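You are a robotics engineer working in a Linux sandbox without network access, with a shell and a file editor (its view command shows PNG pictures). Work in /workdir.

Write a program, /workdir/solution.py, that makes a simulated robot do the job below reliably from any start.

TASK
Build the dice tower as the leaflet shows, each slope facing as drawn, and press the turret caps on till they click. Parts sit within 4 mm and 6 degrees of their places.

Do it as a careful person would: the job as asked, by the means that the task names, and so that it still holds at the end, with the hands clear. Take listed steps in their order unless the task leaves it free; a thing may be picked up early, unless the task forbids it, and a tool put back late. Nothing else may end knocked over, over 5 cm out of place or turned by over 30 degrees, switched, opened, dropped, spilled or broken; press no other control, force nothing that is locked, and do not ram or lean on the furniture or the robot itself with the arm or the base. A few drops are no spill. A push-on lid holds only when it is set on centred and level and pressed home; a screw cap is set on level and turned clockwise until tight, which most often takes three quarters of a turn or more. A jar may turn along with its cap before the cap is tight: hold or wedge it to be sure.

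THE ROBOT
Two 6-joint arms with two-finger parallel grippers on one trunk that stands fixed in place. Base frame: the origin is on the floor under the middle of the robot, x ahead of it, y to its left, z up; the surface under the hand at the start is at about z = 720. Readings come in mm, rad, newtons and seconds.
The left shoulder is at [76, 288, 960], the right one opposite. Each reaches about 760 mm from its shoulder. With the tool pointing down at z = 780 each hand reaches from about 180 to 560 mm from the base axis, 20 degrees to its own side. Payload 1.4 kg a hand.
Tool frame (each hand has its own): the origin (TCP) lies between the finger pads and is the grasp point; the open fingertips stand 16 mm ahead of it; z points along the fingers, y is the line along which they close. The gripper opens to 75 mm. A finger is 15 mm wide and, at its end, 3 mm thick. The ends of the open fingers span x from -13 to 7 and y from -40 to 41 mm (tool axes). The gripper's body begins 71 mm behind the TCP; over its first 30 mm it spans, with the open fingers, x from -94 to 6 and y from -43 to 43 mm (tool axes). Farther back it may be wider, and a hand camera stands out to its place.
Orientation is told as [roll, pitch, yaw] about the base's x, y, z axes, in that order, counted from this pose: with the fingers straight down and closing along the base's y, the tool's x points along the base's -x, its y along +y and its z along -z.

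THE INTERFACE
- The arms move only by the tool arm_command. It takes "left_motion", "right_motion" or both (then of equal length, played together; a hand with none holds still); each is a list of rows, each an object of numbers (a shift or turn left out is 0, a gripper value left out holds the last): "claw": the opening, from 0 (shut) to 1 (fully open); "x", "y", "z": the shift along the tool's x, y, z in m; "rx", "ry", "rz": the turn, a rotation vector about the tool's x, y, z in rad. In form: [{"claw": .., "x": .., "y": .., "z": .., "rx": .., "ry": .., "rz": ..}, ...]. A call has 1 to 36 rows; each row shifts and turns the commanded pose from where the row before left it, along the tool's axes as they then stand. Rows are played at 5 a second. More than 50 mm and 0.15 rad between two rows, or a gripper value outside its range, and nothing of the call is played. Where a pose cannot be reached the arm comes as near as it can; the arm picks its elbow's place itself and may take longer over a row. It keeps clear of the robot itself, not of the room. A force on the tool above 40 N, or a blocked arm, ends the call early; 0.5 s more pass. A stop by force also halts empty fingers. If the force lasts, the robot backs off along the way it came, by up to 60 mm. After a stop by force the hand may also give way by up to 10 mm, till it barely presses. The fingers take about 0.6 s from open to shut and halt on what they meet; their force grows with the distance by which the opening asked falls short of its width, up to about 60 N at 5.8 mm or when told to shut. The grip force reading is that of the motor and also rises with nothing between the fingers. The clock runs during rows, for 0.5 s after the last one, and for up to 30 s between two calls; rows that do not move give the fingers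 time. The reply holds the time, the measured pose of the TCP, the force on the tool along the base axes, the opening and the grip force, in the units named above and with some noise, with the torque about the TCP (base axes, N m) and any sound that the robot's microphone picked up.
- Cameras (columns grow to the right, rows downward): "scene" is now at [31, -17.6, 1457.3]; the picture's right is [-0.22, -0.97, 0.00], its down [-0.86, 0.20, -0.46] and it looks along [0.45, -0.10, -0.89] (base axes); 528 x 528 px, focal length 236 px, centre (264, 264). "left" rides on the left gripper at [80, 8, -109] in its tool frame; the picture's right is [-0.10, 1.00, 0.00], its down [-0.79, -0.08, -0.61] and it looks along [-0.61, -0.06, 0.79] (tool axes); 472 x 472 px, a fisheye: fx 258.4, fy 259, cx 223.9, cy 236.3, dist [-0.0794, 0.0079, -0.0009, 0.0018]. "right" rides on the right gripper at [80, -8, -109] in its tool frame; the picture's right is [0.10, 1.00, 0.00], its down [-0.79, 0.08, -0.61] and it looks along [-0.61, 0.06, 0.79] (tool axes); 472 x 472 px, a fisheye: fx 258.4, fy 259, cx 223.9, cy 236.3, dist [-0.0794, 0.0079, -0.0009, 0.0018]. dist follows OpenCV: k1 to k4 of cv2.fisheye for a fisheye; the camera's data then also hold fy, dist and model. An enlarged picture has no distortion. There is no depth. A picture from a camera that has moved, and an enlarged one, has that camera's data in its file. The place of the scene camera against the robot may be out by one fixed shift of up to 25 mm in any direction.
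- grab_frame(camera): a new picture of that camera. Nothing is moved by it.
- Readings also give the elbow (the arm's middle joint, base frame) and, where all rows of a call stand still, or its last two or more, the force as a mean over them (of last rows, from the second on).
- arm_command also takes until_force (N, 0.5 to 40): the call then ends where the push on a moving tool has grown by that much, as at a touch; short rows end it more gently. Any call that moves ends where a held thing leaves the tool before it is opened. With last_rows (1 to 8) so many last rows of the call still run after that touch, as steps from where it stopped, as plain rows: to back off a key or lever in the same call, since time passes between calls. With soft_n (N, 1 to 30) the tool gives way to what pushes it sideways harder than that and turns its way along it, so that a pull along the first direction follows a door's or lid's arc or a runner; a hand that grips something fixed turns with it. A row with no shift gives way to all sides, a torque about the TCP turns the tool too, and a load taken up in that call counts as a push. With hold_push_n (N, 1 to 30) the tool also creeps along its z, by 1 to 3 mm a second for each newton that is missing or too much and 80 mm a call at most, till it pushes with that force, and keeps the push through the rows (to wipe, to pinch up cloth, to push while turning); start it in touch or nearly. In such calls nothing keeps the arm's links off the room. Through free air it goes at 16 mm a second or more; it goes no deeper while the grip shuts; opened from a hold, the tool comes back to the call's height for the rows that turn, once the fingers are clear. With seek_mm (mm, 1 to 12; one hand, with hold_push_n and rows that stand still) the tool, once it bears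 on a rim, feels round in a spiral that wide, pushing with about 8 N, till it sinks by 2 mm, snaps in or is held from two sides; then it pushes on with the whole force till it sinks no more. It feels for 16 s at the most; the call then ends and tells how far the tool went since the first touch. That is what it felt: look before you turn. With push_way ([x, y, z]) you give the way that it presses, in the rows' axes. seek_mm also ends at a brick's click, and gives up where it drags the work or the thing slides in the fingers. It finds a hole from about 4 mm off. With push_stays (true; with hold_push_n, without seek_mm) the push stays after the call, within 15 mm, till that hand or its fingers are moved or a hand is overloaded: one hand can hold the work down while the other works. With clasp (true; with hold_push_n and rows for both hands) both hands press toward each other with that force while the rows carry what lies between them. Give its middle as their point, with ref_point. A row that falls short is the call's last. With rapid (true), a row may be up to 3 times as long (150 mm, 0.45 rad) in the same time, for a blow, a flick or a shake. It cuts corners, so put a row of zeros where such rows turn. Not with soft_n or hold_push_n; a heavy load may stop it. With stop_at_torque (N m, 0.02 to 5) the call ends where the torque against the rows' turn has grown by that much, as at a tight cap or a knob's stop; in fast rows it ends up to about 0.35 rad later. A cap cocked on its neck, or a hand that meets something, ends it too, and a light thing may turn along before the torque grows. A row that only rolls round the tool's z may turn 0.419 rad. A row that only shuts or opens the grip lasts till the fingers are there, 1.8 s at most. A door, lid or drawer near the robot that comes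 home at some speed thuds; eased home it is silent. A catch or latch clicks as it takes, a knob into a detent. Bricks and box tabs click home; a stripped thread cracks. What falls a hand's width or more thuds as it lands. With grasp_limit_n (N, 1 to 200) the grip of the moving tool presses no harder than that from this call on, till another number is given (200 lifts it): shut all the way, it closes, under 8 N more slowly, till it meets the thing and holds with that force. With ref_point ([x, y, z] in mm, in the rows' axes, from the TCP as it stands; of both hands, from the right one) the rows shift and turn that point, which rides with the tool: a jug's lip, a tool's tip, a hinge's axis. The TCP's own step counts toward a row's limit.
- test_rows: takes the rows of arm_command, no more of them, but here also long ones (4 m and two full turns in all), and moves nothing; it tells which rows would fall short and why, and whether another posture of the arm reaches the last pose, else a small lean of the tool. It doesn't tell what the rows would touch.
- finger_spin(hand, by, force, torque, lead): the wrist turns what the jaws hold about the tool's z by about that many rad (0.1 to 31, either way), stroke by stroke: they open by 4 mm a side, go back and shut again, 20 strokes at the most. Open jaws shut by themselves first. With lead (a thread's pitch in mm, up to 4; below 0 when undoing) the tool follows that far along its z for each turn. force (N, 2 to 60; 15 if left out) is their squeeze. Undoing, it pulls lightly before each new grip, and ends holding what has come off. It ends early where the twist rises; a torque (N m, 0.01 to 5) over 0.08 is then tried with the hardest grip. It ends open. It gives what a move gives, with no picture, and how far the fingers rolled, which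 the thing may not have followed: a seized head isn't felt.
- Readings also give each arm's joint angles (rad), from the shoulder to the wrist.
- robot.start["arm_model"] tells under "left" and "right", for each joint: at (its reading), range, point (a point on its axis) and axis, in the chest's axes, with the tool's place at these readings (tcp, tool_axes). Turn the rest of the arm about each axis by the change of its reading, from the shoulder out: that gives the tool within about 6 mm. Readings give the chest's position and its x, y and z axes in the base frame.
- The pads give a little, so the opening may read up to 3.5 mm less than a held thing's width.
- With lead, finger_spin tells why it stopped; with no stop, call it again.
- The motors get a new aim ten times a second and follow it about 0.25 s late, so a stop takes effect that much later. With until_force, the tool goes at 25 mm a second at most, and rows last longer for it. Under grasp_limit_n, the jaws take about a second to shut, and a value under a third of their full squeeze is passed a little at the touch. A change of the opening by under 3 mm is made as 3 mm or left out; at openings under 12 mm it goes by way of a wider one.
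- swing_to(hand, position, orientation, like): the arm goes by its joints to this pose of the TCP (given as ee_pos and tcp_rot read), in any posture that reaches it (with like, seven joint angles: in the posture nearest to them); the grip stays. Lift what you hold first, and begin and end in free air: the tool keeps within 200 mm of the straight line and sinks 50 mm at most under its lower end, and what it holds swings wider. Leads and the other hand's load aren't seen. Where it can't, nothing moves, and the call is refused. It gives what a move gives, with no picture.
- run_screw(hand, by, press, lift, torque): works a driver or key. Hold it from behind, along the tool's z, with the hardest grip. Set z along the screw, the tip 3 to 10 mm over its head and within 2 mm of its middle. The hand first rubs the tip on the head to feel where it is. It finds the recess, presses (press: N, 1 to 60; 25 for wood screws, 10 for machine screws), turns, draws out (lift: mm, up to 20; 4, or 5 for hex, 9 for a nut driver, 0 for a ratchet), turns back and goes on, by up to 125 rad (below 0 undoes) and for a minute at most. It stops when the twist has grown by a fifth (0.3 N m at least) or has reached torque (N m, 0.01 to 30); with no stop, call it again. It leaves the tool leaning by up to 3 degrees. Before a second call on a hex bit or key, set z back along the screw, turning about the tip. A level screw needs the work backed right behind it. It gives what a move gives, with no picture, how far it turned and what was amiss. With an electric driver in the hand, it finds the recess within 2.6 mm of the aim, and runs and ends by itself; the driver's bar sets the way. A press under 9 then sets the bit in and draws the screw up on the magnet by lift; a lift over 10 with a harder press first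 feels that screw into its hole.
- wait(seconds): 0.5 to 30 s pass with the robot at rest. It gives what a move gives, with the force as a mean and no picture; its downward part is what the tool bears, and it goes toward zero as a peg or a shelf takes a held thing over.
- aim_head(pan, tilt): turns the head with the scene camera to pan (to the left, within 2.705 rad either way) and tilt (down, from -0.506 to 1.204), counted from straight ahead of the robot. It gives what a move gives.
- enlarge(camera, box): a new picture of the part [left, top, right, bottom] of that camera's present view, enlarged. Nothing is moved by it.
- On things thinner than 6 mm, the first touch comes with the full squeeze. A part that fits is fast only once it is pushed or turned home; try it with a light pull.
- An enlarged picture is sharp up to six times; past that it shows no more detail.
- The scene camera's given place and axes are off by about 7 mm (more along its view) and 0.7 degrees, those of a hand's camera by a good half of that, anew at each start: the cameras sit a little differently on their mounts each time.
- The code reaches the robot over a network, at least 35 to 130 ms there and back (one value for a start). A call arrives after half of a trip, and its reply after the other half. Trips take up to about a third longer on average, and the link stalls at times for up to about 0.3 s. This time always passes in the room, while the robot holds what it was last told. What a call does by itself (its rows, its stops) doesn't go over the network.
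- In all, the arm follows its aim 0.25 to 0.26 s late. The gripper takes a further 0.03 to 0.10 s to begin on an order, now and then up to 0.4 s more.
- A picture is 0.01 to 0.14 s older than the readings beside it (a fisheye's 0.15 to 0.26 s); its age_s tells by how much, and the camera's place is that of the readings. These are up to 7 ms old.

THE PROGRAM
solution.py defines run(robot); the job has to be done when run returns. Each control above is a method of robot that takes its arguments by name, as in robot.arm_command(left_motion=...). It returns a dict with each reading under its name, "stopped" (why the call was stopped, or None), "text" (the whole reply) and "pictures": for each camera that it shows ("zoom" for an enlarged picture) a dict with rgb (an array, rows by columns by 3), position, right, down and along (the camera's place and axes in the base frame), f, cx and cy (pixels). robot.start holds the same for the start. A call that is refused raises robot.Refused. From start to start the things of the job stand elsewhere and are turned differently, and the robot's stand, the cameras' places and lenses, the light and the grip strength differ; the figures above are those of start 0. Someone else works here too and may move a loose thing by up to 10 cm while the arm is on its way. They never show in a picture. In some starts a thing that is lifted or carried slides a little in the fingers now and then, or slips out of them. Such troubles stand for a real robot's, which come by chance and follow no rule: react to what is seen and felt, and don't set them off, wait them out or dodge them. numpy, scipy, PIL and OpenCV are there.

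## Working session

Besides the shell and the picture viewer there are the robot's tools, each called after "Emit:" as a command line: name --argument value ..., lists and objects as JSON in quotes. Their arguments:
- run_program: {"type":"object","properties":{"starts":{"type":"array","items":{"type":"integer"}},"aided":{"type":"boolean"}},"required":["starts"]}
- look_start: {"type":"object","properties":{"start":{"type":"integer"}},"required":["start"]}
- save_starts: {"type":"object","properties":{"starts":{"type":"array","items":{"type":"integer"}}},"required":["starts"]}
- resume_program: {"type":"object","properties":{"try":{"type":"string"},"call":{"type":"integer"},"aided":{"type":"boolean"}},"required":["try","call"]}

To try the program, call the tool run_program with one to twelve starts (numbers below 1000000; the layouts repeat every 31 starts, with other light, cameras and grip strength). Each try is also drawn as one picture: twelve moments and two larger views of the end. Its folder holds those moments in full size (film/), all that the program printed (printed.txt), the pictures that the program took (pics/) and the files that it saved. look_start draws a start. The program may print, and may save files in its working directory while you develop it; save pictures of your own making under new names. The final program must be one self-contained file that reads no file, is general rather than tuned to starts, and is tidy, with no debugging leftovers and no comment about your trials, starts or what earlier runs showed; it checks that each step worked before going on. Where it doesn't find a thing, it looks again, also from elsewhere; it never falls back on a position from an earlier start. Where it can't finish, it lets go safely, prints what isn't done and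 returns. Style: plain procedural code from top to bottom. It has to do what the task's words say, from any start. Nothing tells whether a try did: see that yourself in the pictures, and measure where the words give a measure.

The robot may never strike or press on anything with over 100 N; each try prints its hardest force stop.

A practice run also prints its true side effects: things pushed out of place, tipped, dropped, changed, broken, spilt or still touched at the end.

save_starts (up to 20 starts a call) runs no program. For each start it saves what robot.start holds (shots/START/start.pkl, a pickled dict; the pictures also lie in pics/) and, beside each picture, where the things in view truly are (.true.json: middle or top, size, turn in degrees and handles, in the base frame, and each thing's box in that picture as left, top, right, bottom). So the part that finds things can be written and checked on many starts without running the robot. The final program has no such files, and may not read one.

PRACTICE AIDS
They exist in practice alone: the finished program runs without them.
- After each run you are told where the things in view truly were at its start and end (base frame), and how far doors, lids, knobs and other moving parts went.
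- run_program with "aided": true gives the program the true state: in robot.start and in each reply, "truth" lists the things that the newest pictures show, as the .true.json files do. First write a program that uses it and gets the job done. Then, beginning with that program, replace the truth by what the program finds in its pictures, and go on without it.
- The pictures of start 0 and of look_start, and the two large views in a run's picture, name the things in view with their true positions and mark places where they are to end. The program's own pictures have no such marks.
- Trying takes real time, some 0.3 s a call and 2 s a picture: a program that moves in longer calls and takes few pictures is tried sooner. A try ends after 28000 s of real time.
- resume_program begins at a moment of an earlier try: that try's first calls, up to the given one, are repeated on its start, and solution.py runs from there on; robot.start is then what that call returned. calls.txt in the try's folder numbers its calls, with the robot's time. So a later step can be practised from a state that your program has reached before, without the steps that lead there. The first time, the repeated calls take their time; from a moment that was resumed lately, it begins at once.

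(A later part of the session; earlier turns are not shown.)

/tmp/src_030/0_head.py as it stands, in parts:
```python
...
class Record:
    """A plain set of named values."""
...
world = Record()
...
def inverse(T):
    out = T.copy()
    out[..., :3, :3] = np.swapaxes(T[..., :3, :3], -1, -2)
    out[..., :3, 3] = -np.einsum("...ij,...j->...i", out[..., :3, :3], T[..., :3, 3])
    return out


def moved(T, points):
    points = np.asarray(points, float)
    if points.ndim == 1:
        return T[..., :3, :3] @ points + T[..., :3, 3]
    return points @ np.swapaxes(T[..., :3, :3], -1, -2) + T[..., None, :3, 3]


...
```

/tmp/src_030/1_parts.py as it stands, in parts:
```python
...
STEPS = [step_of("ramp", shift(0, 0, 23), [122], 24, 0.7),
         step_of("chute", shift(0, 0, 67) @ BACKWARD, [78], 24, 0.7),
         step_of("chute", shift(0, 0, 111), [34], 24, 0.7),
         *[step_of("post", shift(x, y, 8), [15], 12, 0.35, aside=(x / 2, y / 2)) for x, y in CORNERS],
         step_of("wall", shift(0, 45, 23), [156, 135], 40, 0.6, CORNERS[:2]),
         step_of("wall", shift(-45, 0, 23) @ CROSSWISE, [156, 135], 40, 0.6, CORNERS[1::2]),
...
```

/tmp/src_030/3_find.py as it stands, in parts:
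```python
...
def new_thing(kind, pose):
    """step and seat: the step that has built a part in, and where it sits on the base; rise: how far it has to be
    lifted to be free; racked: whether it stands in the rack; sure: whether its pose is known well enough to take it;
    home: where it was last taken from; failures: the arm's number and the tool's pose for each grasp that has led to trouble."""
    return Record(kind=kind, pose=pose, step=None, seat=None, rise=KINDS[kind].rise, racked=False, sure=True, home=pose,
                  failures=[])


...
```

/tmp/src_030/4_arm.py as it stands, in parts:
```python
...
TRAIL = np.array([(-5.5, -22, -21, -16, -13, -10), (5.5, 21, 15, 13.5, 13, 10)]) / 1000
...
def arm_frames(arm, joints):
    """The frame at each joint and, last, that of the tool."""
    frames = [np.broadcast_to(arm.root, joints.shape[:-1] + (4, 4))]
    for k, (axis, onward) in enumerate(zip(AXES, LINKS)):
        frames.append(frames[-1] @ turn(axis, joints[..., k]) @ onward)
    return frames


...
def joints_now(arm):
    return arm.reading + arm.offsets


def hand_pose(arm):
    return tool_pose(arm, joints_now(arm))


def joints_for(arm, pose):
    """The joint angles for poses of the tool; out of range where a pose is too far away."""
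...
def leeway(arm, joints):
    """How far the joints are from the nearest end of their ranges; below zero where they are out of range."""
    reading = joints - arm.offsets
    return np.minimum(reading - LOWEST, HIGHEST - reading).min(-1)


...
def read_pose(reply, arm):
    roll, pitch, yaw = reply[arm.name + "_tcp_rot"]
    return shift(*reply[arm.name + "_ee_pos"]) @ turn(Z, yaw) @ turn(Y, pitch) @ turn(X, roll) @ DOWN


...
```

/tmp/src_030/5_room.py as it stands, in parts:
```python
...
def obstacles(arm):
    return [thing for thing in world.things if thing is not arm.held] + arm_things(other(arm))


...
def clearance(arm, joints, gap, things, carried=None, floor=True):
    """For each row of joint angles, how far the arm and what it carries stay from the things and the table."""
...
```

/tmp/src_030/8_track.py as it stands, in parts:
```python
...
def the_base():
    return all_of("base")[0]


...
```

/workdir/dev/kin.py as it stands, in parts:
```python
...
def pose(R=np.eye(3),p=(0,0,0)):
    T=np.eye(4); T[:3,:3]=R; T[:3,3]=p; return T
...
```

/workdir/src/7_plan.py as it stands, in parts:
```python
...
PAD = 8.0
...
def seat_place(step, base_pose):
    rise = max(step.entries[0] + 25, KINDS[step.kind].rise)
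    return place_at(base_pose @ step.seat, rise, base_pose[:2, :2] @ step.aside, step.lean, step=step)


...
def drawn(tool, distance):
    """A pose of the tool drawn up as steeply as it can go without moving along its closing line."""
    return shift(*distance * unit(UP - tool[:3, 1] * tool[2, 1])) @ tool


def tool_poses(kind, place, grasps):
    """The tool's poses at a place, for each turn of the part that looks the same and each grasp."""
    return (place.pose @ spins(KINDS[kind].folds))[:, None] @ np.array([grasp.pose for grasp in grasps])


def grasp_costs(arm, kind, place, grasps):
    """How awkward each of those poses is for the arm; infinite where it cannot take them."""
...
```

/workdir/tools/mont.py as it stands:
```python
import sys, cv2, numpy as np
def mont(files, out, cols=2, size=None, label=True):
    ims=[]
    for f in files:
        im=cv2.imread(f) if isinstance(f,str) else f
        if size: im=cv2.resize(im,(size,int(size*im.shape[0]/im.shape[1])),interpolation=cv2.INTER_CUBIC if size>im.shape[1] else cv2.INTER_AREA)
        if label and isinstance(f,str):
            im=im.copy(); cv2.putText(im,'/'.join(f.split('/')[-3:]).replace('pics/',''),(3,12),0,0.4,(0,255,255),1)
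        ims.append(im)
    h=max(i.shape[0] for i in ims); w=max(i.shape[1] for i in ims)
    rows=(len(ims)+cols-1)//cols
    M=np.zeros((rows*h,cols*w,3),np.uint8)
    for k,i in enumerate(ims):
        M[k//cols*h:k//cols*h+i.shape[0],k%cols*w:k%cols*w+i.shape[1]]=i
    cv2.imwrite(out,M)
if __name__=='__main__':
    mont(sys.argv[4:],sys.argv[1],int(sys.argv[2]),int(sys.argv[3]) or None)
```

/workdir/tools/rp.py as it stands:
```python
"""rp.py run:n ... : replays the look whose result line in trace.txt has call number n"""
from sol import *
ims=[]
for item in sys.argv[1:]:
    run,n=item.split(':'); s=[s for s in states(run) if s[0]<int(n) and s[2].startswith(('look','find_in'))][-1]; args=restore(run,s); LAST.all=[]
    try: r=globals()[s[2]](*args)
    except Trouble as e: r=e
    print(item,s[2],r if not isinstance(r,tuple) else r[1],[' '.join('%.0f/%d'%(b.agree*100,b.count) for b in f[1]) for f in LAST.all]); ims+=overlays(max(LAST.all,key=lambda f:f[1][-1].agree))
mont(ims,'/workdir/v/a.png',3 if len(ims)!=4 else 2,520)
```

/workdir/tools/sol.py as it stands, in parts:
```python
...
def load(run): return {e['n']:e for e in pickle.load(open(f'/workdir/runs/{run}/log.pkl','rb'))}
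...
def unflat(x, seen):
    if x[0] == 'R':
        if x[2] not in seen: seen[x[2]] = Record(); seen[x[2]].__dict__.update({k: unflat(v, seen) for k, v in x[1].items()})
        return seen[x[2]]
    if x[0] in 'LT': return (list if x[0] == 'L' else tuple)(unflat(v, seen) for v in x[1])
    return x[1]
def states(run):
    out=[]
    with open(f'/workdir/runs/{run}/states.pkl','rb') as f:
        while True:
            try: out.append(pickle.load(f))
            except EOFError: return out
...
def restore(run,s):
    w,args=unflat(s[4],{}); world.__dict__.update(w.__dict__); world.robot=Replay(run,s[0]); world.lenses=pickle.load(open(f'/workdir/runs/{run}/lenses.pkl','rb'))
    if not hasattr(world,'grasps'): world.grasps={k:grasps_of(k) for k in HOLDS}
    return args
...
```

```bash
cd /workdir/tools; cat > /tmp/c.py <<'E'
import sys; sys.path.insert(0,'/workdir/tools')
from sol import *
for r,n,k in (('030_start62',603,9),('030_start45',1006,10)):
    s=[s for s in states(r) if s[2]=='do_step' and s[0]==n][-1]; restore(r,s); arm=world.arms[1]; part=arm.held
    seat=seat_place(STEPS[k],the_base().pose); G=[Record(pose=inverse(arm.grip),width=arm.gap,cost=0)]; things=[t for t in world.things if t is not part]
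    print(r,arm.gap,moved(G[0].pose,(0,0,PAD)),G[0].pose[:3,1]*57)
    c=grasp_costs(arm,part.kind,seat,G); T=tool_poses(part.kind,seat,G); print(c.ravel())
    for i in range(2):
        tool=T[i,0]; heights = np.r_[0, 7, np.arange(15, seat.rise, 15), seat.rise]; J=joints_for(arm,np.array([drawn(tool,h) for h in heights]))
        print(leeway(arm,J).min(), clearance(arm,J[:6],arm.gap+5,[new_thing(part.kind,tool@arm.grip)]), sorted([(clearance(arm,J,arm.gap+5,[t],floor=False).min().round(1),t.kind) for t in things])[:3])
r='030_start45'; R={x[0]:x for x in pickle.load(open(f'/workdir/runs/{r}/readings.pkl','rb'))}
print(arm.trail*1000)
for n in range(808,836):
    if n in R: q=joints_for(arm,read_pose(R[n][2],arm)); print(n,(q*1000).round(),((R[n][3][1]-q)*1000).round(),R[n][2]['right_contact_force'])
E
python3 /tmp/c.py
```

```text
030_start62 3.1 [ -4.01  -1.18 123.64] [ 0.12 57.    0.64]
[0.83  inf]
0.17630116327034728 [ 0.76  0.78  0.75 11.18 26.17 33.  ] [(np.float64(6.5), 'chute'), (np.float64(11.9), 'base'), (np.float64(16.2), 'post')]
-0.5798128303200194 [ 0.76  0.78  0.75 11.18 26.17 33.  ] [(np.float64(4.1), 'chute'), (np.float64(9.6), 'base'), (np.float64(16.4), 'post')]
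030_start45 3.0 [-2.31 -0.87 99.98] [-0.32 46.45  0.65]
[0.87  inf]
0.36336333431596235 [-11.15  -5.72  -2.    -1.93  -1.91  -1.94] [(np.float64(-6.1), 'post'), (np.float64(-2.7), 'chute'), (np.float64(4.4), 'window')]
-0.6925530920943315 [-11.1   -5.67  -1.96  -2.    -1.94  -1.99] [(np.float64(-5.9), 'post'), (np.float64(-5.5), 'chute'), (np.float64(-3.4), 'chute')]
[[-15.44 -37.93  -5.   -17.73  -6.37  -4.52]
 [ 17.23   5.3   31.     4.57  21.78  13.54]]
809 [ 415.  384. 1277. 1083. -439. -851.] [  0. -27.  13. -10.  -3.   3.] [-1.6, -0.1, -1.1]
810 [ 416.  379. 1278. 1086. -440. -862.] [  1. -28.  20. -16.  -2.   2.] [-0.4, -0.4, -1.9]
811 [ 417.  377. 1282. 1082. -438. -855.] [  1. -20.   8.  -9.  -1.   5.] [-1.7, 0.5, -1.1]
812 [ 418.  378. 1279. 1084. -435. -847.] [  1. -25.  14. -15.  -1.   1.] [-1.2, -1.3, -1.6]
813 [ 419.  378. 1270. 1084. -427. -848.] [  1. -23.  21. -13.  -7.   5.] [-2.0, -1.2, -1.4]
814 [ 418.  378. 1270. 1083. -433. -866.] [  3. -26.  26. -12.  -3.   5.] [0.9, 0.5, -0.9]
815 [ 418.  379. 1267. 1086. -432. -855.] [  2. -27.  28. -16.  -4.   2.] [-0.3, -0.7, 0.8]
816 [ 417.  379. 1269. 1085. -437. -866.] [  2. -26.  25. -12.  -2.   4.] [-1.3, -0.4, -0.5]
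817 [ 417.  379. 1269. 1085. -436. -864.] [  2. -27.  27. -13.  -3.   2.] [1.0, 0.1, -0.7]
818 [ 417.  378. 1269. 1084. -435. -861.] [  1. -26.  25. -12.  -3.   3.] [0.4, 0.0, 0.0]
819 [ 417.  378. 1274. 1083. -437. -861.] [  2. -26.  21. -12.  -1.   4.] [1.0, 0.4, 0.4]
820 [ 416.  379. 1274. 1084. -437. -862.] [  3. -27.  23. -13.  -2.   5.] [-0.1, 0.6, 0.2]
824 [ 416.  379. 1267. 1084. -433. -840.] [  1. -19.  18. -14.  -3.   5.] [-2.5, -0.8, -1.1]
825 [ 417.  379. 1267. 1084. -438. -858.] [  1. -23.  25. -13.  -1.   3.] [-0.6, 0.4, -0.4]
826 [ 417.  377. 1269. 1082. -431. -857.] [  1. -22.  23. -12.  -6.   3.] [-2.0, -1.6, -1.4]
827 [ 416.  379. 1267. 1085. -434. -858.] [  3. -24.  27. -15.  -4.   4.] [0.0, 0.8, -0.1]
828 [ 416.  378. 1268. 1084. -434. -847.] [  2. -18.  20. -12.  -3.   3.] [-1.1, -1.1, -1.4]
829 [ 418.  379. 1267. 1084. -433. -847.] [  0. -19.  22. -14.  -4.   3.] [-1.3, -1.9, -0.5]
830 [ 417.  378. 1268. 1084. -432. -855.] [  3. -22.  23. -12.  -4.   2.] [0.7, -0.4, 0.0]
831 [ 417.  379. 1268. 1084. -432. -853.] [  2. -22.  22. -14.  -3.   7.] [-0.1, 0.9, -0.8]
832 [ 417.  379. 1267. 1085. -432. -850.] [  2. -22.  22. -14.  -4.   5.] [0.1, 0.3, -1.1]
833 [ 415.  377. 1271. 1082. -437. -865.] [  4. -21.  20. -10.  -1.  10.] [0.0, 0.0, -0.1]
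834 [ 415.  378. 1269. 1083. -436. -853.] [  1. -23.  24. -14.  -4.   5.] [0.7, 0.1, -0.6]
835 [ 415.  378. 1269. 1083. -436. -854.] [  2. -23.  23. -13.  -3.   5.] [-0.5, -0.3, -0.9]
```

```bash
cd /workdir/tools; grep -E "^ *(73[0-5]|81[0-2]) " ../runs/030_start45/calls.txt | cut -c1-250 | head -5; cat > /tmp/c.py <<'E'
import sys; sys.path.insert(0,'/workdir/tools')
from sol import *
r='030_start45'; s=[s for s in states(r) if s[2]=='look_at_work' and s[0]==820][-1]; restore(r,s); L,arm=world.arms
print(joints_now(L),joints_now(arm),hand_pose(L)[:3,3],hand_pose(arm)[:3,3])
for a in (L,arm): print(sorted([(clearance(a,joints_now(a)[None],a.gap,[t],floor=False).min().round(1),t.kind) for t in obstacles(a)])[:4]); print([f[:3,3].round() for f in arm_frames(a,joints_now(a))])
E
python3 /tmp/c.py; ls ../runs/030_start45/film; python3 rp.py 030_start45:823
```

```text
730 1299.1 s arm_command
731 1300.7 s arm_command
732 1302.3 s arm_command
733 1303.8 s arm_command
734 1305.4 s arm_command
[-0.6  -0.11  2.22  0.04  0.39 -0.13] [ 0.41  0.39  1.27  1.16 -0.41 -0.87] [349.7   19.14 990.04] [ 430.09  -99.62 1004.88]
[(np.float64(33.0), 'base'), (np.float64(33.0), 'cap'), (np.float64(33.0), 'cap'), (np.float64(33.0), 'cap')]
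[array([ 60., 300., 960.]), array([ 77., 289., 960.]), array([  52.,  305., 1222.]), array([ 252.,  169., 1149.]), array([ 303.,  134., 1109.]), array([ 303.,  134., 1109.]), array([350.,  19., 990.])]
[(np.float64(33.0), 'base'), (np.float64(33.0), 'cap'), (np.float64(33.0), 'cap'), (np.float64(33.0), 'cap')]
[array([  60., -300.,  960.]), array([  78., -292.,  960.]), array([ 171., -252., 1204.]), array([ 400., -152., 1241.]), array([ 421., -143., 1171.]), array([ 421., -143., 1171.]), array([ 430., -100., 1005.])]
00_0s.png
01_55s.png
02_94s.png
03_180s.png
04_293s.png
05_412s.png
06_642s.png
07_840s.png
08_1041s.png
09_1287s.png
10_1506s.png
11_1802s.png
030_start45:823 look_at_work 0.776158940397351 ['89/1019 87/1052 91/853 87/1005 91/1261 96/244 98/303 96/317 87/159 89/933 87/30 78/755']
```

View /workdir/v/a.png

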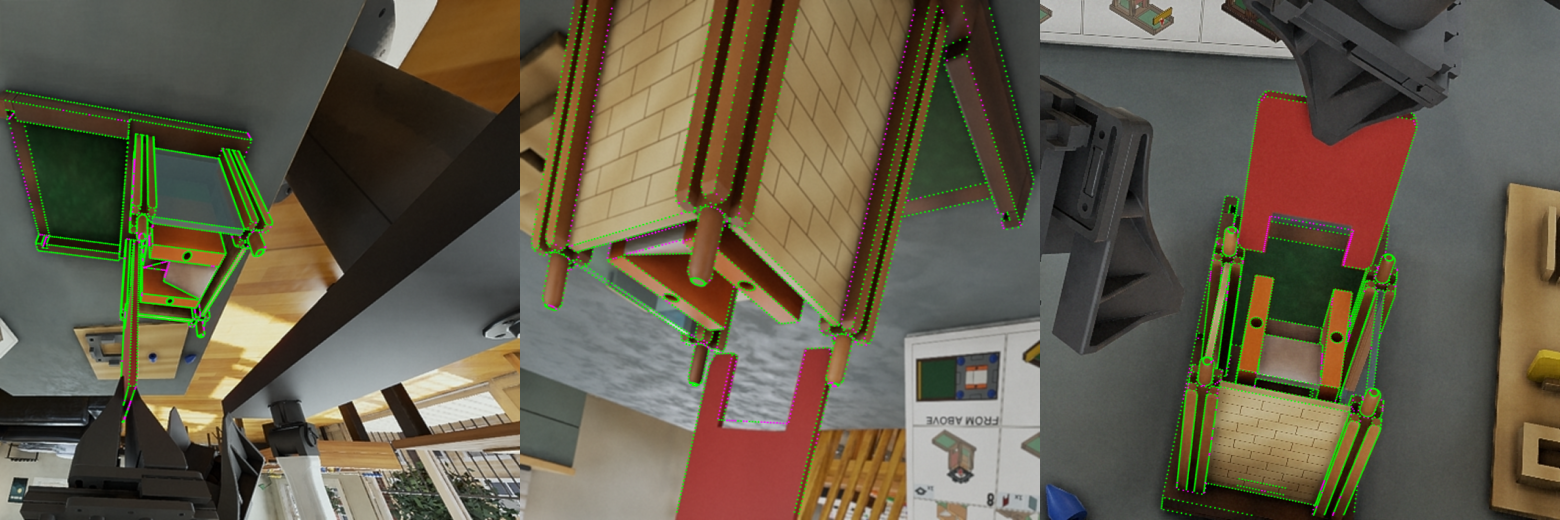

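```bash
cd /workdir/tools; cat > /tmp/c.py <<'E'
import sys; sys.path.insert(0,'/workdir/tools')
from sol import *
r='030_start45'; last=0
for s in states(r):
    if s[0]>last+(40 if s[0]<640 else 12) and s[0]<830:
        w,_=unflat(s[4],{}); a=w.arms[1]; last=s[0]; print(s[0],s[2],s[3],(a.trail.mean(0)*1000).round(),(np.ptp(a.trail,axis=0)*500).round(),a.reading.round(2))
for d in sorted(glob.glob('/workdir/runs/030_*')):
    M=np.array([[ (a.trail-TRAIL) for a in unflat(s[4],{})[0].arms] for s in states(os.path.basename(d))[::3]])*1000
    print(d[-8:],[(np.abs(M[:,k])>15.5).mean((0,1)).round(2) for k in (0,1)])
E
python3 /tmp/c.py
```

```text
48 do_step 0 [-1. -3.  1. -4.  1.  0.] [ 8. 19. 15. 11. 12. 11.] [-0.89  0.28  1.41  1.22 -0.02  0.01]
90 look_at_part 0 [-1. -2. -3. -3.  2. -0.] [ 8. 24. 12.  8. 14. 10.] [0.62 0.73 1.55 0.4  0.35 0.78]
131 check_seat 0 [-1. -3. -0. -3.  0.  0.] [10. 22. 14.  8. 14. 10.] [ 0.1   0.16  1.66  1.03 -0.73 -0.58]
178 check_seat 1 [ 0. -5.  2. -2.  1.  1.] [10. 26. 15. 10. 14. 11.] [ 0.43  0.82  0.95  1.44 -0.14  0.65]
219 find_in_fingers 2 [-1. -5.  2. -2. -0.  0.] [11. 25. 15. 10. 13. 11.] [-0.89  0.28  1.4   1.22 -0.02  0.01]
273 look_at_work 3 [ 1. -5.  2. -0. -2.  2.] [12. 23. 14.  9. 12. 11.] [ 0.57  0.64  1.29  0.91 -0.24 -0.74]
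317 look_at_work 3 [ 1. -6.  6. -3. -1.  3.] [12. 25. 14. 11. 12. 12.] [ 0.57  0.63  1.31  0.91 -0.24 -0.78]
358 look_at_work 4 [ 3. -4.  4. -5. -1.  4.] [ 9. 23. 14. 11. 12.  9.] [ 0.76  0.48  1.61  0.81 -0.14 -0.61]
400 look_at_part 5 [ 3. -2.  4. -5.  0.  6.] [ 9. 25. 14. 10. 12. 12.] [-0.14  0.07  1.89  1.08 -0.02 -1.48]
441 do_step 6 [ 4. -9.  8. -8. -2.  5.] [10. 17. 13.  8. 12. 12.] [ 0.35  0.64  1.14  1.32 -0.04  0.57]
485 check_seat 6 [  7. -10.  10. -10.   1.   7.] [15. 17. 15. 10. 14. 11.] [ 0.39 -0.1   2.16  0.55 -0.58 -0.82]
543 check_seat 7 [  6. -15.  13.  -8.   0.   4.] [15. 23. 18. 12. 14. 11.] [0.75 0.35 1.53 0.85 0.4  0.9 ]
595 check_seat 8 [  5. -16.  13.  -8.  -0.   7.] [15. 21. 18. 13. 12. 12.] [ 0.58  0.08  1.83  0.76 -0.38 -0.69]
638 look_at_work 9 [  5. -16.  12.  -9.   1.   7.] [15. 21. 17.  7. 12. 12.] [0.51 0.22 1.45 1.14 0.19 0.7 ]
660 check_seat 9 [  5. -16.  13.  -9.  -0.   5.] [15. 21. 18.  7. 12. 12.] [0.51 0.2  1.7  0.89 0.19 0.71]
681 find_in_fingers 10 [  3. -15.  13. -10.  -4.   0.] [17. 22. 18. 11. 12. 14.] [-0.39  0.5   1.51  0.52 -0.08 -0.15]
695 look_at_work 10 [  2. -16.  13. -12.  -3.   5.] [16. 22. 18. 13. 12. 11.] [ 0.4   0.39  1.17  1.17 -0.46 -0.89]
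712 look_at_work 10 [  2. -16.  13. -12.  -2.   3.] [16. 22. 18. 13. 12. 12.] [ 0.41  0.37  1.27  1.1  -0.45 -0.89]
735 look_at_work 10 [  2. -16.  13. -12.  -0.   5.] [16. 22. 18. 13. 14. 12.] [ 0.41  0.38  1.26  1.1  -0.45 -0.88]
762 look_at_work 10 [  2. -16.  13. -12.  -1.   4.] [16. 22. 18. 13. 13. 10.] [ 0.41  0.4   1.25  1.1  -0.45 -0.87]
788 look_at_work 10 [  2. -16.  13. -12.  -2.   3.] [16. 22. 18. 13. 15. 12.] [ 0.41  0.47  1.    1.27 -0.45 -0.87]
805 look_at_work 10 [  2. -16.  13. -11.  -1.   4.] [16. 22. 18. 12. 14. 12.] [ 0.41  0.37  1.28  1.09 -0.44 -0.86]
820 look_at_work 10 [  2. -16.  13. -11.  -1.   4.] [15. 22. 18. 12. 14. 11.] [ 0.42  0.38  1.27  1.08 -0.44 -0.86]
0_start2 [array([0., 0., 0., 0., 0., 0.]), array([0.  , 0.02, 0.19, 0.06, 0.  , 0.  ])]
_start45 [array([0., 0., 0., 0., 0., 0.]), array([0.02, 0.29, 0.49, 0.01, 0.  , 0.  ])]
_start62 [array([0.  , 0.  , 0.02, 0.  , 0.  , 0.  ]), array([0.  , 0.01, 0.01, 0.02, 0.  , 0.  ])]
_start68 [array([0., 0., 0., 0., 0., 0.]), array([0., 0., 0., 0., 0., 0.])]
_start69 [array([0.  , 0.  , 0.06, 0.02, 0.  , 0.  ]), array([0.  , 0.  , 0.01, 0.  , 0.  , 0.  ])]
_start71 [array([0., 0., 0., 0., 0., 0.]), array([0., 0., 0., 0., 0., 0.])]
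_start72 [array([0.  , 0.  , 0.  , 0.02, 0.  , 0.  ]), array([0.12, 0.  , 0.02, 0.04, 0.  , 0.  ])]
_start74 [array([0.16, 0.05, 0.12, 0.  , 0.  , 0.  ]), array([0.  , 0.  , 0.05, 0.  , 0.  , 0.  ])]
_start75 [array([0.  , 0.  , 0.49, 0.24, 0.  , 0.  ]), array([0., 0., 0., 0., 0., 0.])]
_start77 [array([0., 0., 0., 0., 0., 0.]), array([0.  , 0.  , 0.06, 0.  , 0.  , 0.  ])]
_start79 [array([0.  , 0.03, 0.02, 0.  , 0.  , 0.  ]), array([0.  , 0.01, 0.  , 0.  , 0.  , 0.  ])]
_start80 [array([0.02, 0.  , 0.03, 0.  , 0.  , 0.  ]), array([0.  , 0.03, 0.04, 0.02, 0.  , 0.  ])]
```

```bash
cd /workdir && wc -l src/*.py && cat src/0_head.py src/4_arm.py
```

```text
   100 src/0_head.py
   226 src/1_parts.py
   212 src/2_vision.py
   313 src/3_find.py
   237 src/4_arm.py
   151 src/5_room.py
   122 src/6_look.py
   235 src/7_plan.py
   222 src/8_track.py
   539 src/9_job.py
  2357 total
"""Builds the dice tower of the leaflet.

Every part is found by fitting its edge model to the pictures. The base is set down where both
arms reach it well. Each part is then taken, lined up over its place under the eyes of both hand
cameras, lowered and checked. Lengths are in mm, angles in rad, and poses are 4 x 4 matrices.
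"""
from itertools import product

import cv2
import numpy as np
from scipy.optimize import least_squares
from scipy.spatial import ConvexHull
from scipy.spatial.transform import Rotation

TABLE = 720.0
BOARD = 8.0
X, Y, Z = 0, 1, 2
UP = np.array([0.0, 0.0, 1.0])
SIGNS = (-1, 1)


class Record:
    """A plain set of named values."""

    def __init__(self, **values):
        self.__dict__.update(values)


class Trouble(Exception):
    """A step did not work as it should."""


class Replan(Exception):
    """A part lies otherwise than the plan assumed."""


world = Record()


# ---------------------------------------------------------------- poses

def shift(x=0.0, y=0.0, z=0.0):
    T = np.eye(4)
    T[:3, 3] = x, y, z
    return T


def turn(axis, angle):
    """A turn about one axis; an array of angles gives an array of poses."""
    T = np.tile(np.eye(4), np.shape(angle) + (1, 1))
    i, j = (axis + 1) % 3, (axis + 2) % 3
    T[..., i, i] = T[..., j, j] = np.cos(angle)
    T[..., j, i] = np.sin(angle)
    T[..., i, j] = -np.sin(angle)
    return T


def inverse(T):
    out = T.copy()
    out[..., :3, :3] = np.swapaxes(T[..., :3, :3], -1, -2)
    out[..., :3, 3] = -np.einsum("...ij,...j->...i", out[..., :3, :3], T[..., :3, 3])
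    return out


def moved(T, points):
    points = np.asarray(points, float)
    if points.ndim == 1:
        return T[..., :3, :3] @ points + T[..., :3, 3]
    return points @ np.swapaxes(T[..., :3, :3], -1, -2) + T[..., None, :3, 3]


def lifted(pose, height):
    return shift(0, 0, height) @ pose


def from_step(step):
    """The pose of six numbers: a shift and a rotation vector."""
    T = shift(*step[:3])
    T[:3, :3] = Rotation.from_rotvec(step[3:]).as_matrix()
    return T


def to_step(T):
    return np.r_[T[:3, 3], Rotation.from_matrix(T[:3, :3]).as_rotvec()]


def length(v):
    return np.linalg.norm(v, axis=-1)


def unit(v):
    return v / (length(v)[..., None] + 1e-12)


def heading(T):
    return np.arctan2(T[1, 0], T[0, 0])


def spins(count, axis=Z):
    return turn(axis, np.arange(count) * 2 * np.pi / count)


# ---------------------------------------------------------------- the arms

AXES = (Z, Y, Y, Y, X, Z)
LINKS = (shift(20), shift(0, 0, 264), shift(-60, 0, 245), shift(0, 0, 74), shift(), shift(44, 0, 166.3))
LOWEST = np.array([-1.7, -0.9, 0.42, -1.5, -1.5, -2.02])
HIGHEST = np.array([1.7, 2.0, 2.7, 1.5, 1.5, 2.02])
STIFFNESS = np.array([80e3, 80e3, 80e3, 11e3, 11e3, 11e3])
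# How far a joint trails its aim when it turns back and when it turns on, and how widely it lands.
TRAIL = np.array([(-5.5, -22, -21, -16, -13, -10), (5.5, 21, 15, 13.5, 13, 10)]) / 1000
SCATTER = np.array([1.7, 3.3, 4.5, 3.7, 2.0, 2.3]) / 1000
# By what share of a row the joints of the wrist lag behind the others.
LAG = np.array([0, 0, 0, 0.6, 0.65, 0.65])
SHOULDER = np.eye(6)[1]
DOWN = np.diag([-1.0, 1.0, -1.0, 1.0])
OPEN, EMPTY = 75.0, 0.4
NEWTONS_PER_MM3 = 1.1e-5


def new_arm(name, side):
    """offsets: true joint angles less those read; mount: the camera in the tool's frame; grip: the held part in it."""
    return Record(name=name, side=side, root=shift(60, 300 * side, 960), offsets=np.zeros(6), trail=TRAIL.copy(),
                  mount=None, reading=None, aim=None, gap=OPEN, held=None, grip=None)


def other(arm):
    return next(item for item in world.arms if item is not arm)


def arm_frames(arm, joints):
    """The frame at each joint and, last, that of the tool."""
    frames = [np.broadcast_to(arm.root, joints.shape[:-1] + (4, 4))]
    for k, (axis, onward) in enumerate(zip(AXES, LINKS)):
        frames.append(frames[-1] @ turn(axis, joints[..., k]) @ onward)
    return frames


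def tool_pose(arm, joints):
    return arm_frames(arm, joints)[-1]


def joints_now(arm):
    return arm.reading + arm.offsets


def hand_pose(arm):
    return tool_pose(arm, joints_now(arm))


def joints_for(arm, pose):
    """The joint angles for poses of the tool; out of range where a pose is too far away."""
    wrist = moved(pose, -LINKS[5][:3, 3]) - arm.root[:3, 3]
    bearing = np.arctan2(wrist[..., 1], wrist[..., 0])
    local = turn(Z, -bearing) @ pose
    lean, pitch = -np.arcsin(local[..., 1, 2].clip(-1, 1)), np.arctan2(local[..., 0, 2], local[..., 2, 2]) % (2 * np.pi)
    rest = turn(X, -lean) @ turn(Y, -pitch) @ local
    x = np.hypot(wrist[..., 0], wrist[..., 1]) - LINKS[0][0, 3] - LINKS[3][2, 3] * np.sin(pitch)
    z = wrist[..., 2] - LINKS[3][2, 3] * np.cos(pitch)
    upper, fore = LINKS[1][2, 3], length(LINKS[2][:3, 3])
    cosine = (x ** 2 + z ** 2 - upper ** 2 - fore ** 2) / (2 * upper * fore)
    bend = np.arccos(np.clip(cosine, -1, 1))
    shoulder = np.arctan2(x, z) - np.arctan2(fore * np.sin(bend), upper + fore * np.cos(bend))
    elbow = bend - np.arctan2(LINKS[2][0, 3], LINKS[2][2, 3])
    return np.stack([bearing, shoulder, elbow, pitch - shoulder - elbow, lean, np.arctan2(rest[..., 1, 0], rest[..., 0, 0])], -1)


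def leeway(arm, joints):
    """How far the joints are from the nearest end of their ranges; below zero where they are out of range."""
    reading = joints - arm.offsets
    return np.minimum(reading - LOWEST, HIGHEST - reading).min(-1)


def joints_near(arm, pose, start):
    """The joint angles for a pose; where it is out of range, those from which the fingers come nearest to it."""
    joints, low, high = joints_for(arm, pose), LOWEST + arm.offsets, HIGHEST + arm.offsets
    if leeway(arm, joints) >= 0:
        return joints
    return least_squares(lambda joints: to_step(inverse(pose) @ tool_pose(arm, joints)) * (1, 1, 1, 60, 60, 60),
                         np.clip(start, low + 0.001, high - 0.001), bounds=(low, high), max_nfev=40).x


def jacobian(arm, joints, point):
    """How a point that rides with the tool, given in the tool's frame, shifts and turns with each joint."""
    *frames, tool = arm_frames(arm, joints)
    axes = np.stack([frame[..., :3, axis] for frame, axis in zip(frames, AXES)], -2)
    levers = moved(tool, point)[..., None, :] - np.stack([frame[..., :3, 3] for frame in frames], -2)
    return np.swapaxes(np.concatenate([np.cross(axes, levers), axes], -1), -1, -2)


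def strain(arm, joints, force, point):
    """How far the joints have to be aimed beyond where they are, to push with a force at a point of the tool."""
    return force @ jacobian(arm, joints, point)[..., :3, :] / STIFFNESS


def load_strain(arm, joints):
    if arm.held is None:
        return np.zeros_like(joints)
    shape = KINDS[arm.held.kind].model
    return strain(arm, joints, NEWTONS_PER_MM3 * shape.volume * UP, moved(arm.grip, shape.balance))


def read_pose(reply, arm):
    roll, pitch, yaw = reply[arm.name + "_tcp_rot"]
    return shift(*reply[arm.name + "_ee_pos"]) @ turn(Z, yaw) @ turn(Y, pitch) @ turn(X, roll) @ DOWN


def note(reply):
    """Takes over the readings of a reply."""
    world.clicks += any(sound in (reply.get("heard") or "") for sound in ("snap", "click"))
    for arm in world.arms:
        arm.reading, arm.gap = joints_for(arm, read_pose(reply, arm)), reply[arm.name + "_finger_gap"]
        if arm.held is not None:
            arm.held.pose = hand_pose(arm) @ arm.grip
    return reply


def aim_afresh(arm):
    """Aims the arm at where it is, so that its aim is known."""
    aim = arm.reading + arm.trail.mean(0) + load_strain(arm, joints_now(arm))
    pose = tool_pose(arm, aim)
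    angles = Rotation.from_matrix((pose @ DOWN)[:3, :3]).as_euler("xyz")
    try:
        note(world.robot.swing_to(hand=arm.name, position=pose[:3, 3].tolist(), orientation=angles.tolist()))
        arm.aim = aim
    except world.robot.Refused:
        arm.aim = arm.reading


def send(arm, aims, gap=None):
    """Plays joint aims as rows. Raises Trouble if the robot stops or falls short on the way."""
    rows, pose = [], tool_pose(arm, arm.aim)
    for aim in aims:
        step = to_step(inverse(pose) @ tool_pose(arm, aim))
        count = int(max(length(step[:3]) / 45, length(step[3:]) / 0.135)) + 1
        for after in tool_pose(arm, np.linspace(arm.aim, aim, count + 1)[1:]):
            step = to_step(inverse(pose) @ after) / (1000, 1000, 1000, 1, 1, 1)
            rows.append(dict(zip(("x", "y", "z", "rx", "ry", "rz"), step.tolist())))
            pose = after
        arm.aim = aim
    if gap is not None:
        rows[0]["claw"] = float(np.clip(gap / OPEN, 0, 1))
    for first in range(0, len(rows), 36):
        try:
            reply = note(world.robot.arm_command(**{arm.name + "_motion": rows[first:first + 36]}))
            stopped = reply["stopped"] or "out of reach" * ("out of reach" in reply["text"])
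        except world.robot.Refused as refusal:
            stopped = f"refused: {refusal}"
        if stopped:
            aim_afresh(arm)
            raise Trouble(f"the {arm.name} arm did not get there ({stopped})")


def follow(arm, path, beyond=0.0, free=True):
    """Goes through joint angles, one a row. Each joint is aimed ahead by what it trails, and slackened at the end.

    beyond is a further strain, for pushing. A move through free air also teaches how far the joints trail.
    """
    points = np.vstack([joints_now(arm), path])
    ways = np.sign(np.diff(points, axis=0)) * (np.ptp(points, axis=0) > 0.001)
    aims = points[1:] - arm.offsets + load_strain(arm, points[1:]) + arm.trail.mean(0) + beyond
    ahead = aims + ways * (arm.trail[1] - arm.trail[0]) / 2
    ahead[:-1] += LAG * np.diff(ahead, axis=0)
    send(arm, np.clip([*ahead, *[ahead[-1]] * 3, aims[-1]], LOWEST - 0.025, HIGHEST + 0.025))
    if free:
        miss = points[-1] - joints_now(arm)
        if np.abs(miss).max() > 0.12:
            aim_afresh(arm)
            raise Trouble(f"something holds the {arm.name} arm back")
        lesson = 0.35 * np.clip(miss, -0.012, 0.012) * (ways[-1] == np.array([[-1], [1]]))
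        arm.trail = np.clip(arm.trail + lesson, TRAIL - 0.016, TRAIL + 0.016)


def eased(count):
    """Shares of a way, in so many rows, that start and end slowly."""
    return (1 - np.cos(np.pi * np.arange(1, count + 1) / count)) / 2


def swing(arm, start, goal):
    """The rows of a straight way in the joints."""
    poses = tool_pose(arm, np.linspace(start, goal, 9))
    steps = np.array([to_step(step) for step in inverse(poses[:-1]) @ poses[1:]])
    count = int(max(length(steps[:, :3]).sum() / 28, length(steps[:, 3:]).sum() / 0.09)) + 2
    return start + eased(count)[:, None] * (goal - start)


def line(arm, goal, pace):
    """The rows of a straight way of the tool to a pose, with about so many mm in each."""
    start = hand_pose(arm)
    step = to_step(inverse(start) @ goal)
    count = int(max(length(step[:3]) / pace, length(step[3:]) / 0.08)) + 1
    rows = [joints_now(arm)]
    for share in eased(count):
        rows.append(joints_near(arm, start @ from_step(step * share), rows[-1]))
    return rows[1:]


def glide(arm, goal, pace=14.0, **options):
    follow(arm, line(arm, goal, pace), **options)


def set_fingers(arm, gap):
    send(arm, [arm.aim] * 4, gap)


JOINT_SETS = [np.flatnonzero(used) for used in product((0, 1), repeat=6)][1:]


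def error_from(arm, goal, point, weights):
    """The weighted shift and turn that would bring a point of the tool to where it is with the tool at a goal."""
    pose = hand_pose(arm)
    return weights @ np.r_[moved(goal, point) - moved(pose, point), to_step(goal @ inverse(pose))[3:]]


def line_up(arm, goal, point, weights, within):
    """Nudges the tool to a pose till the weighted error of a point of it is within bounds; tells that error.

    A joint that is moved lands a little off and the others stay put, so each nudge moves as few as will do.
    """
    errors = []
    for attempt in range(12):
        joints, error = joints_now(arm), error_from(arm, goal, point, weights)
        errors.append(error)
        stuck = attempt > 3 and length(np.ptp(errors[-4:], axis=0)) < 0.2 * length(error)
        if length(error) < within * (1 + attempt / 12) or stuck:
            break
        effect, options = weights @ jacobian(arm, joints, point), []
        for used in JOINT_SETS:
            change = np.zeros(6)
            change[used] = np.linalg.lstsq(effect[:, used], error, rcond=None)[0]
            left, spread = length(error - effect @ change), effect[:, used] * (SCATTER[used] + 0.03 * np.abs(change[used]))
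            if left < 0.75 * length(error) and leeway(arm, joints + change) > min(leeway(arm, joints) - 0.001, 0.04):
                options.append((left ** 2 + 0.6 * (spread ** 2).sum(), joints + change))
        if not options:
            break
        follow(arm, [min(options, key=lambda item: item[0])[1]])
    return length(error_from(arm, goal, point, weights))
```

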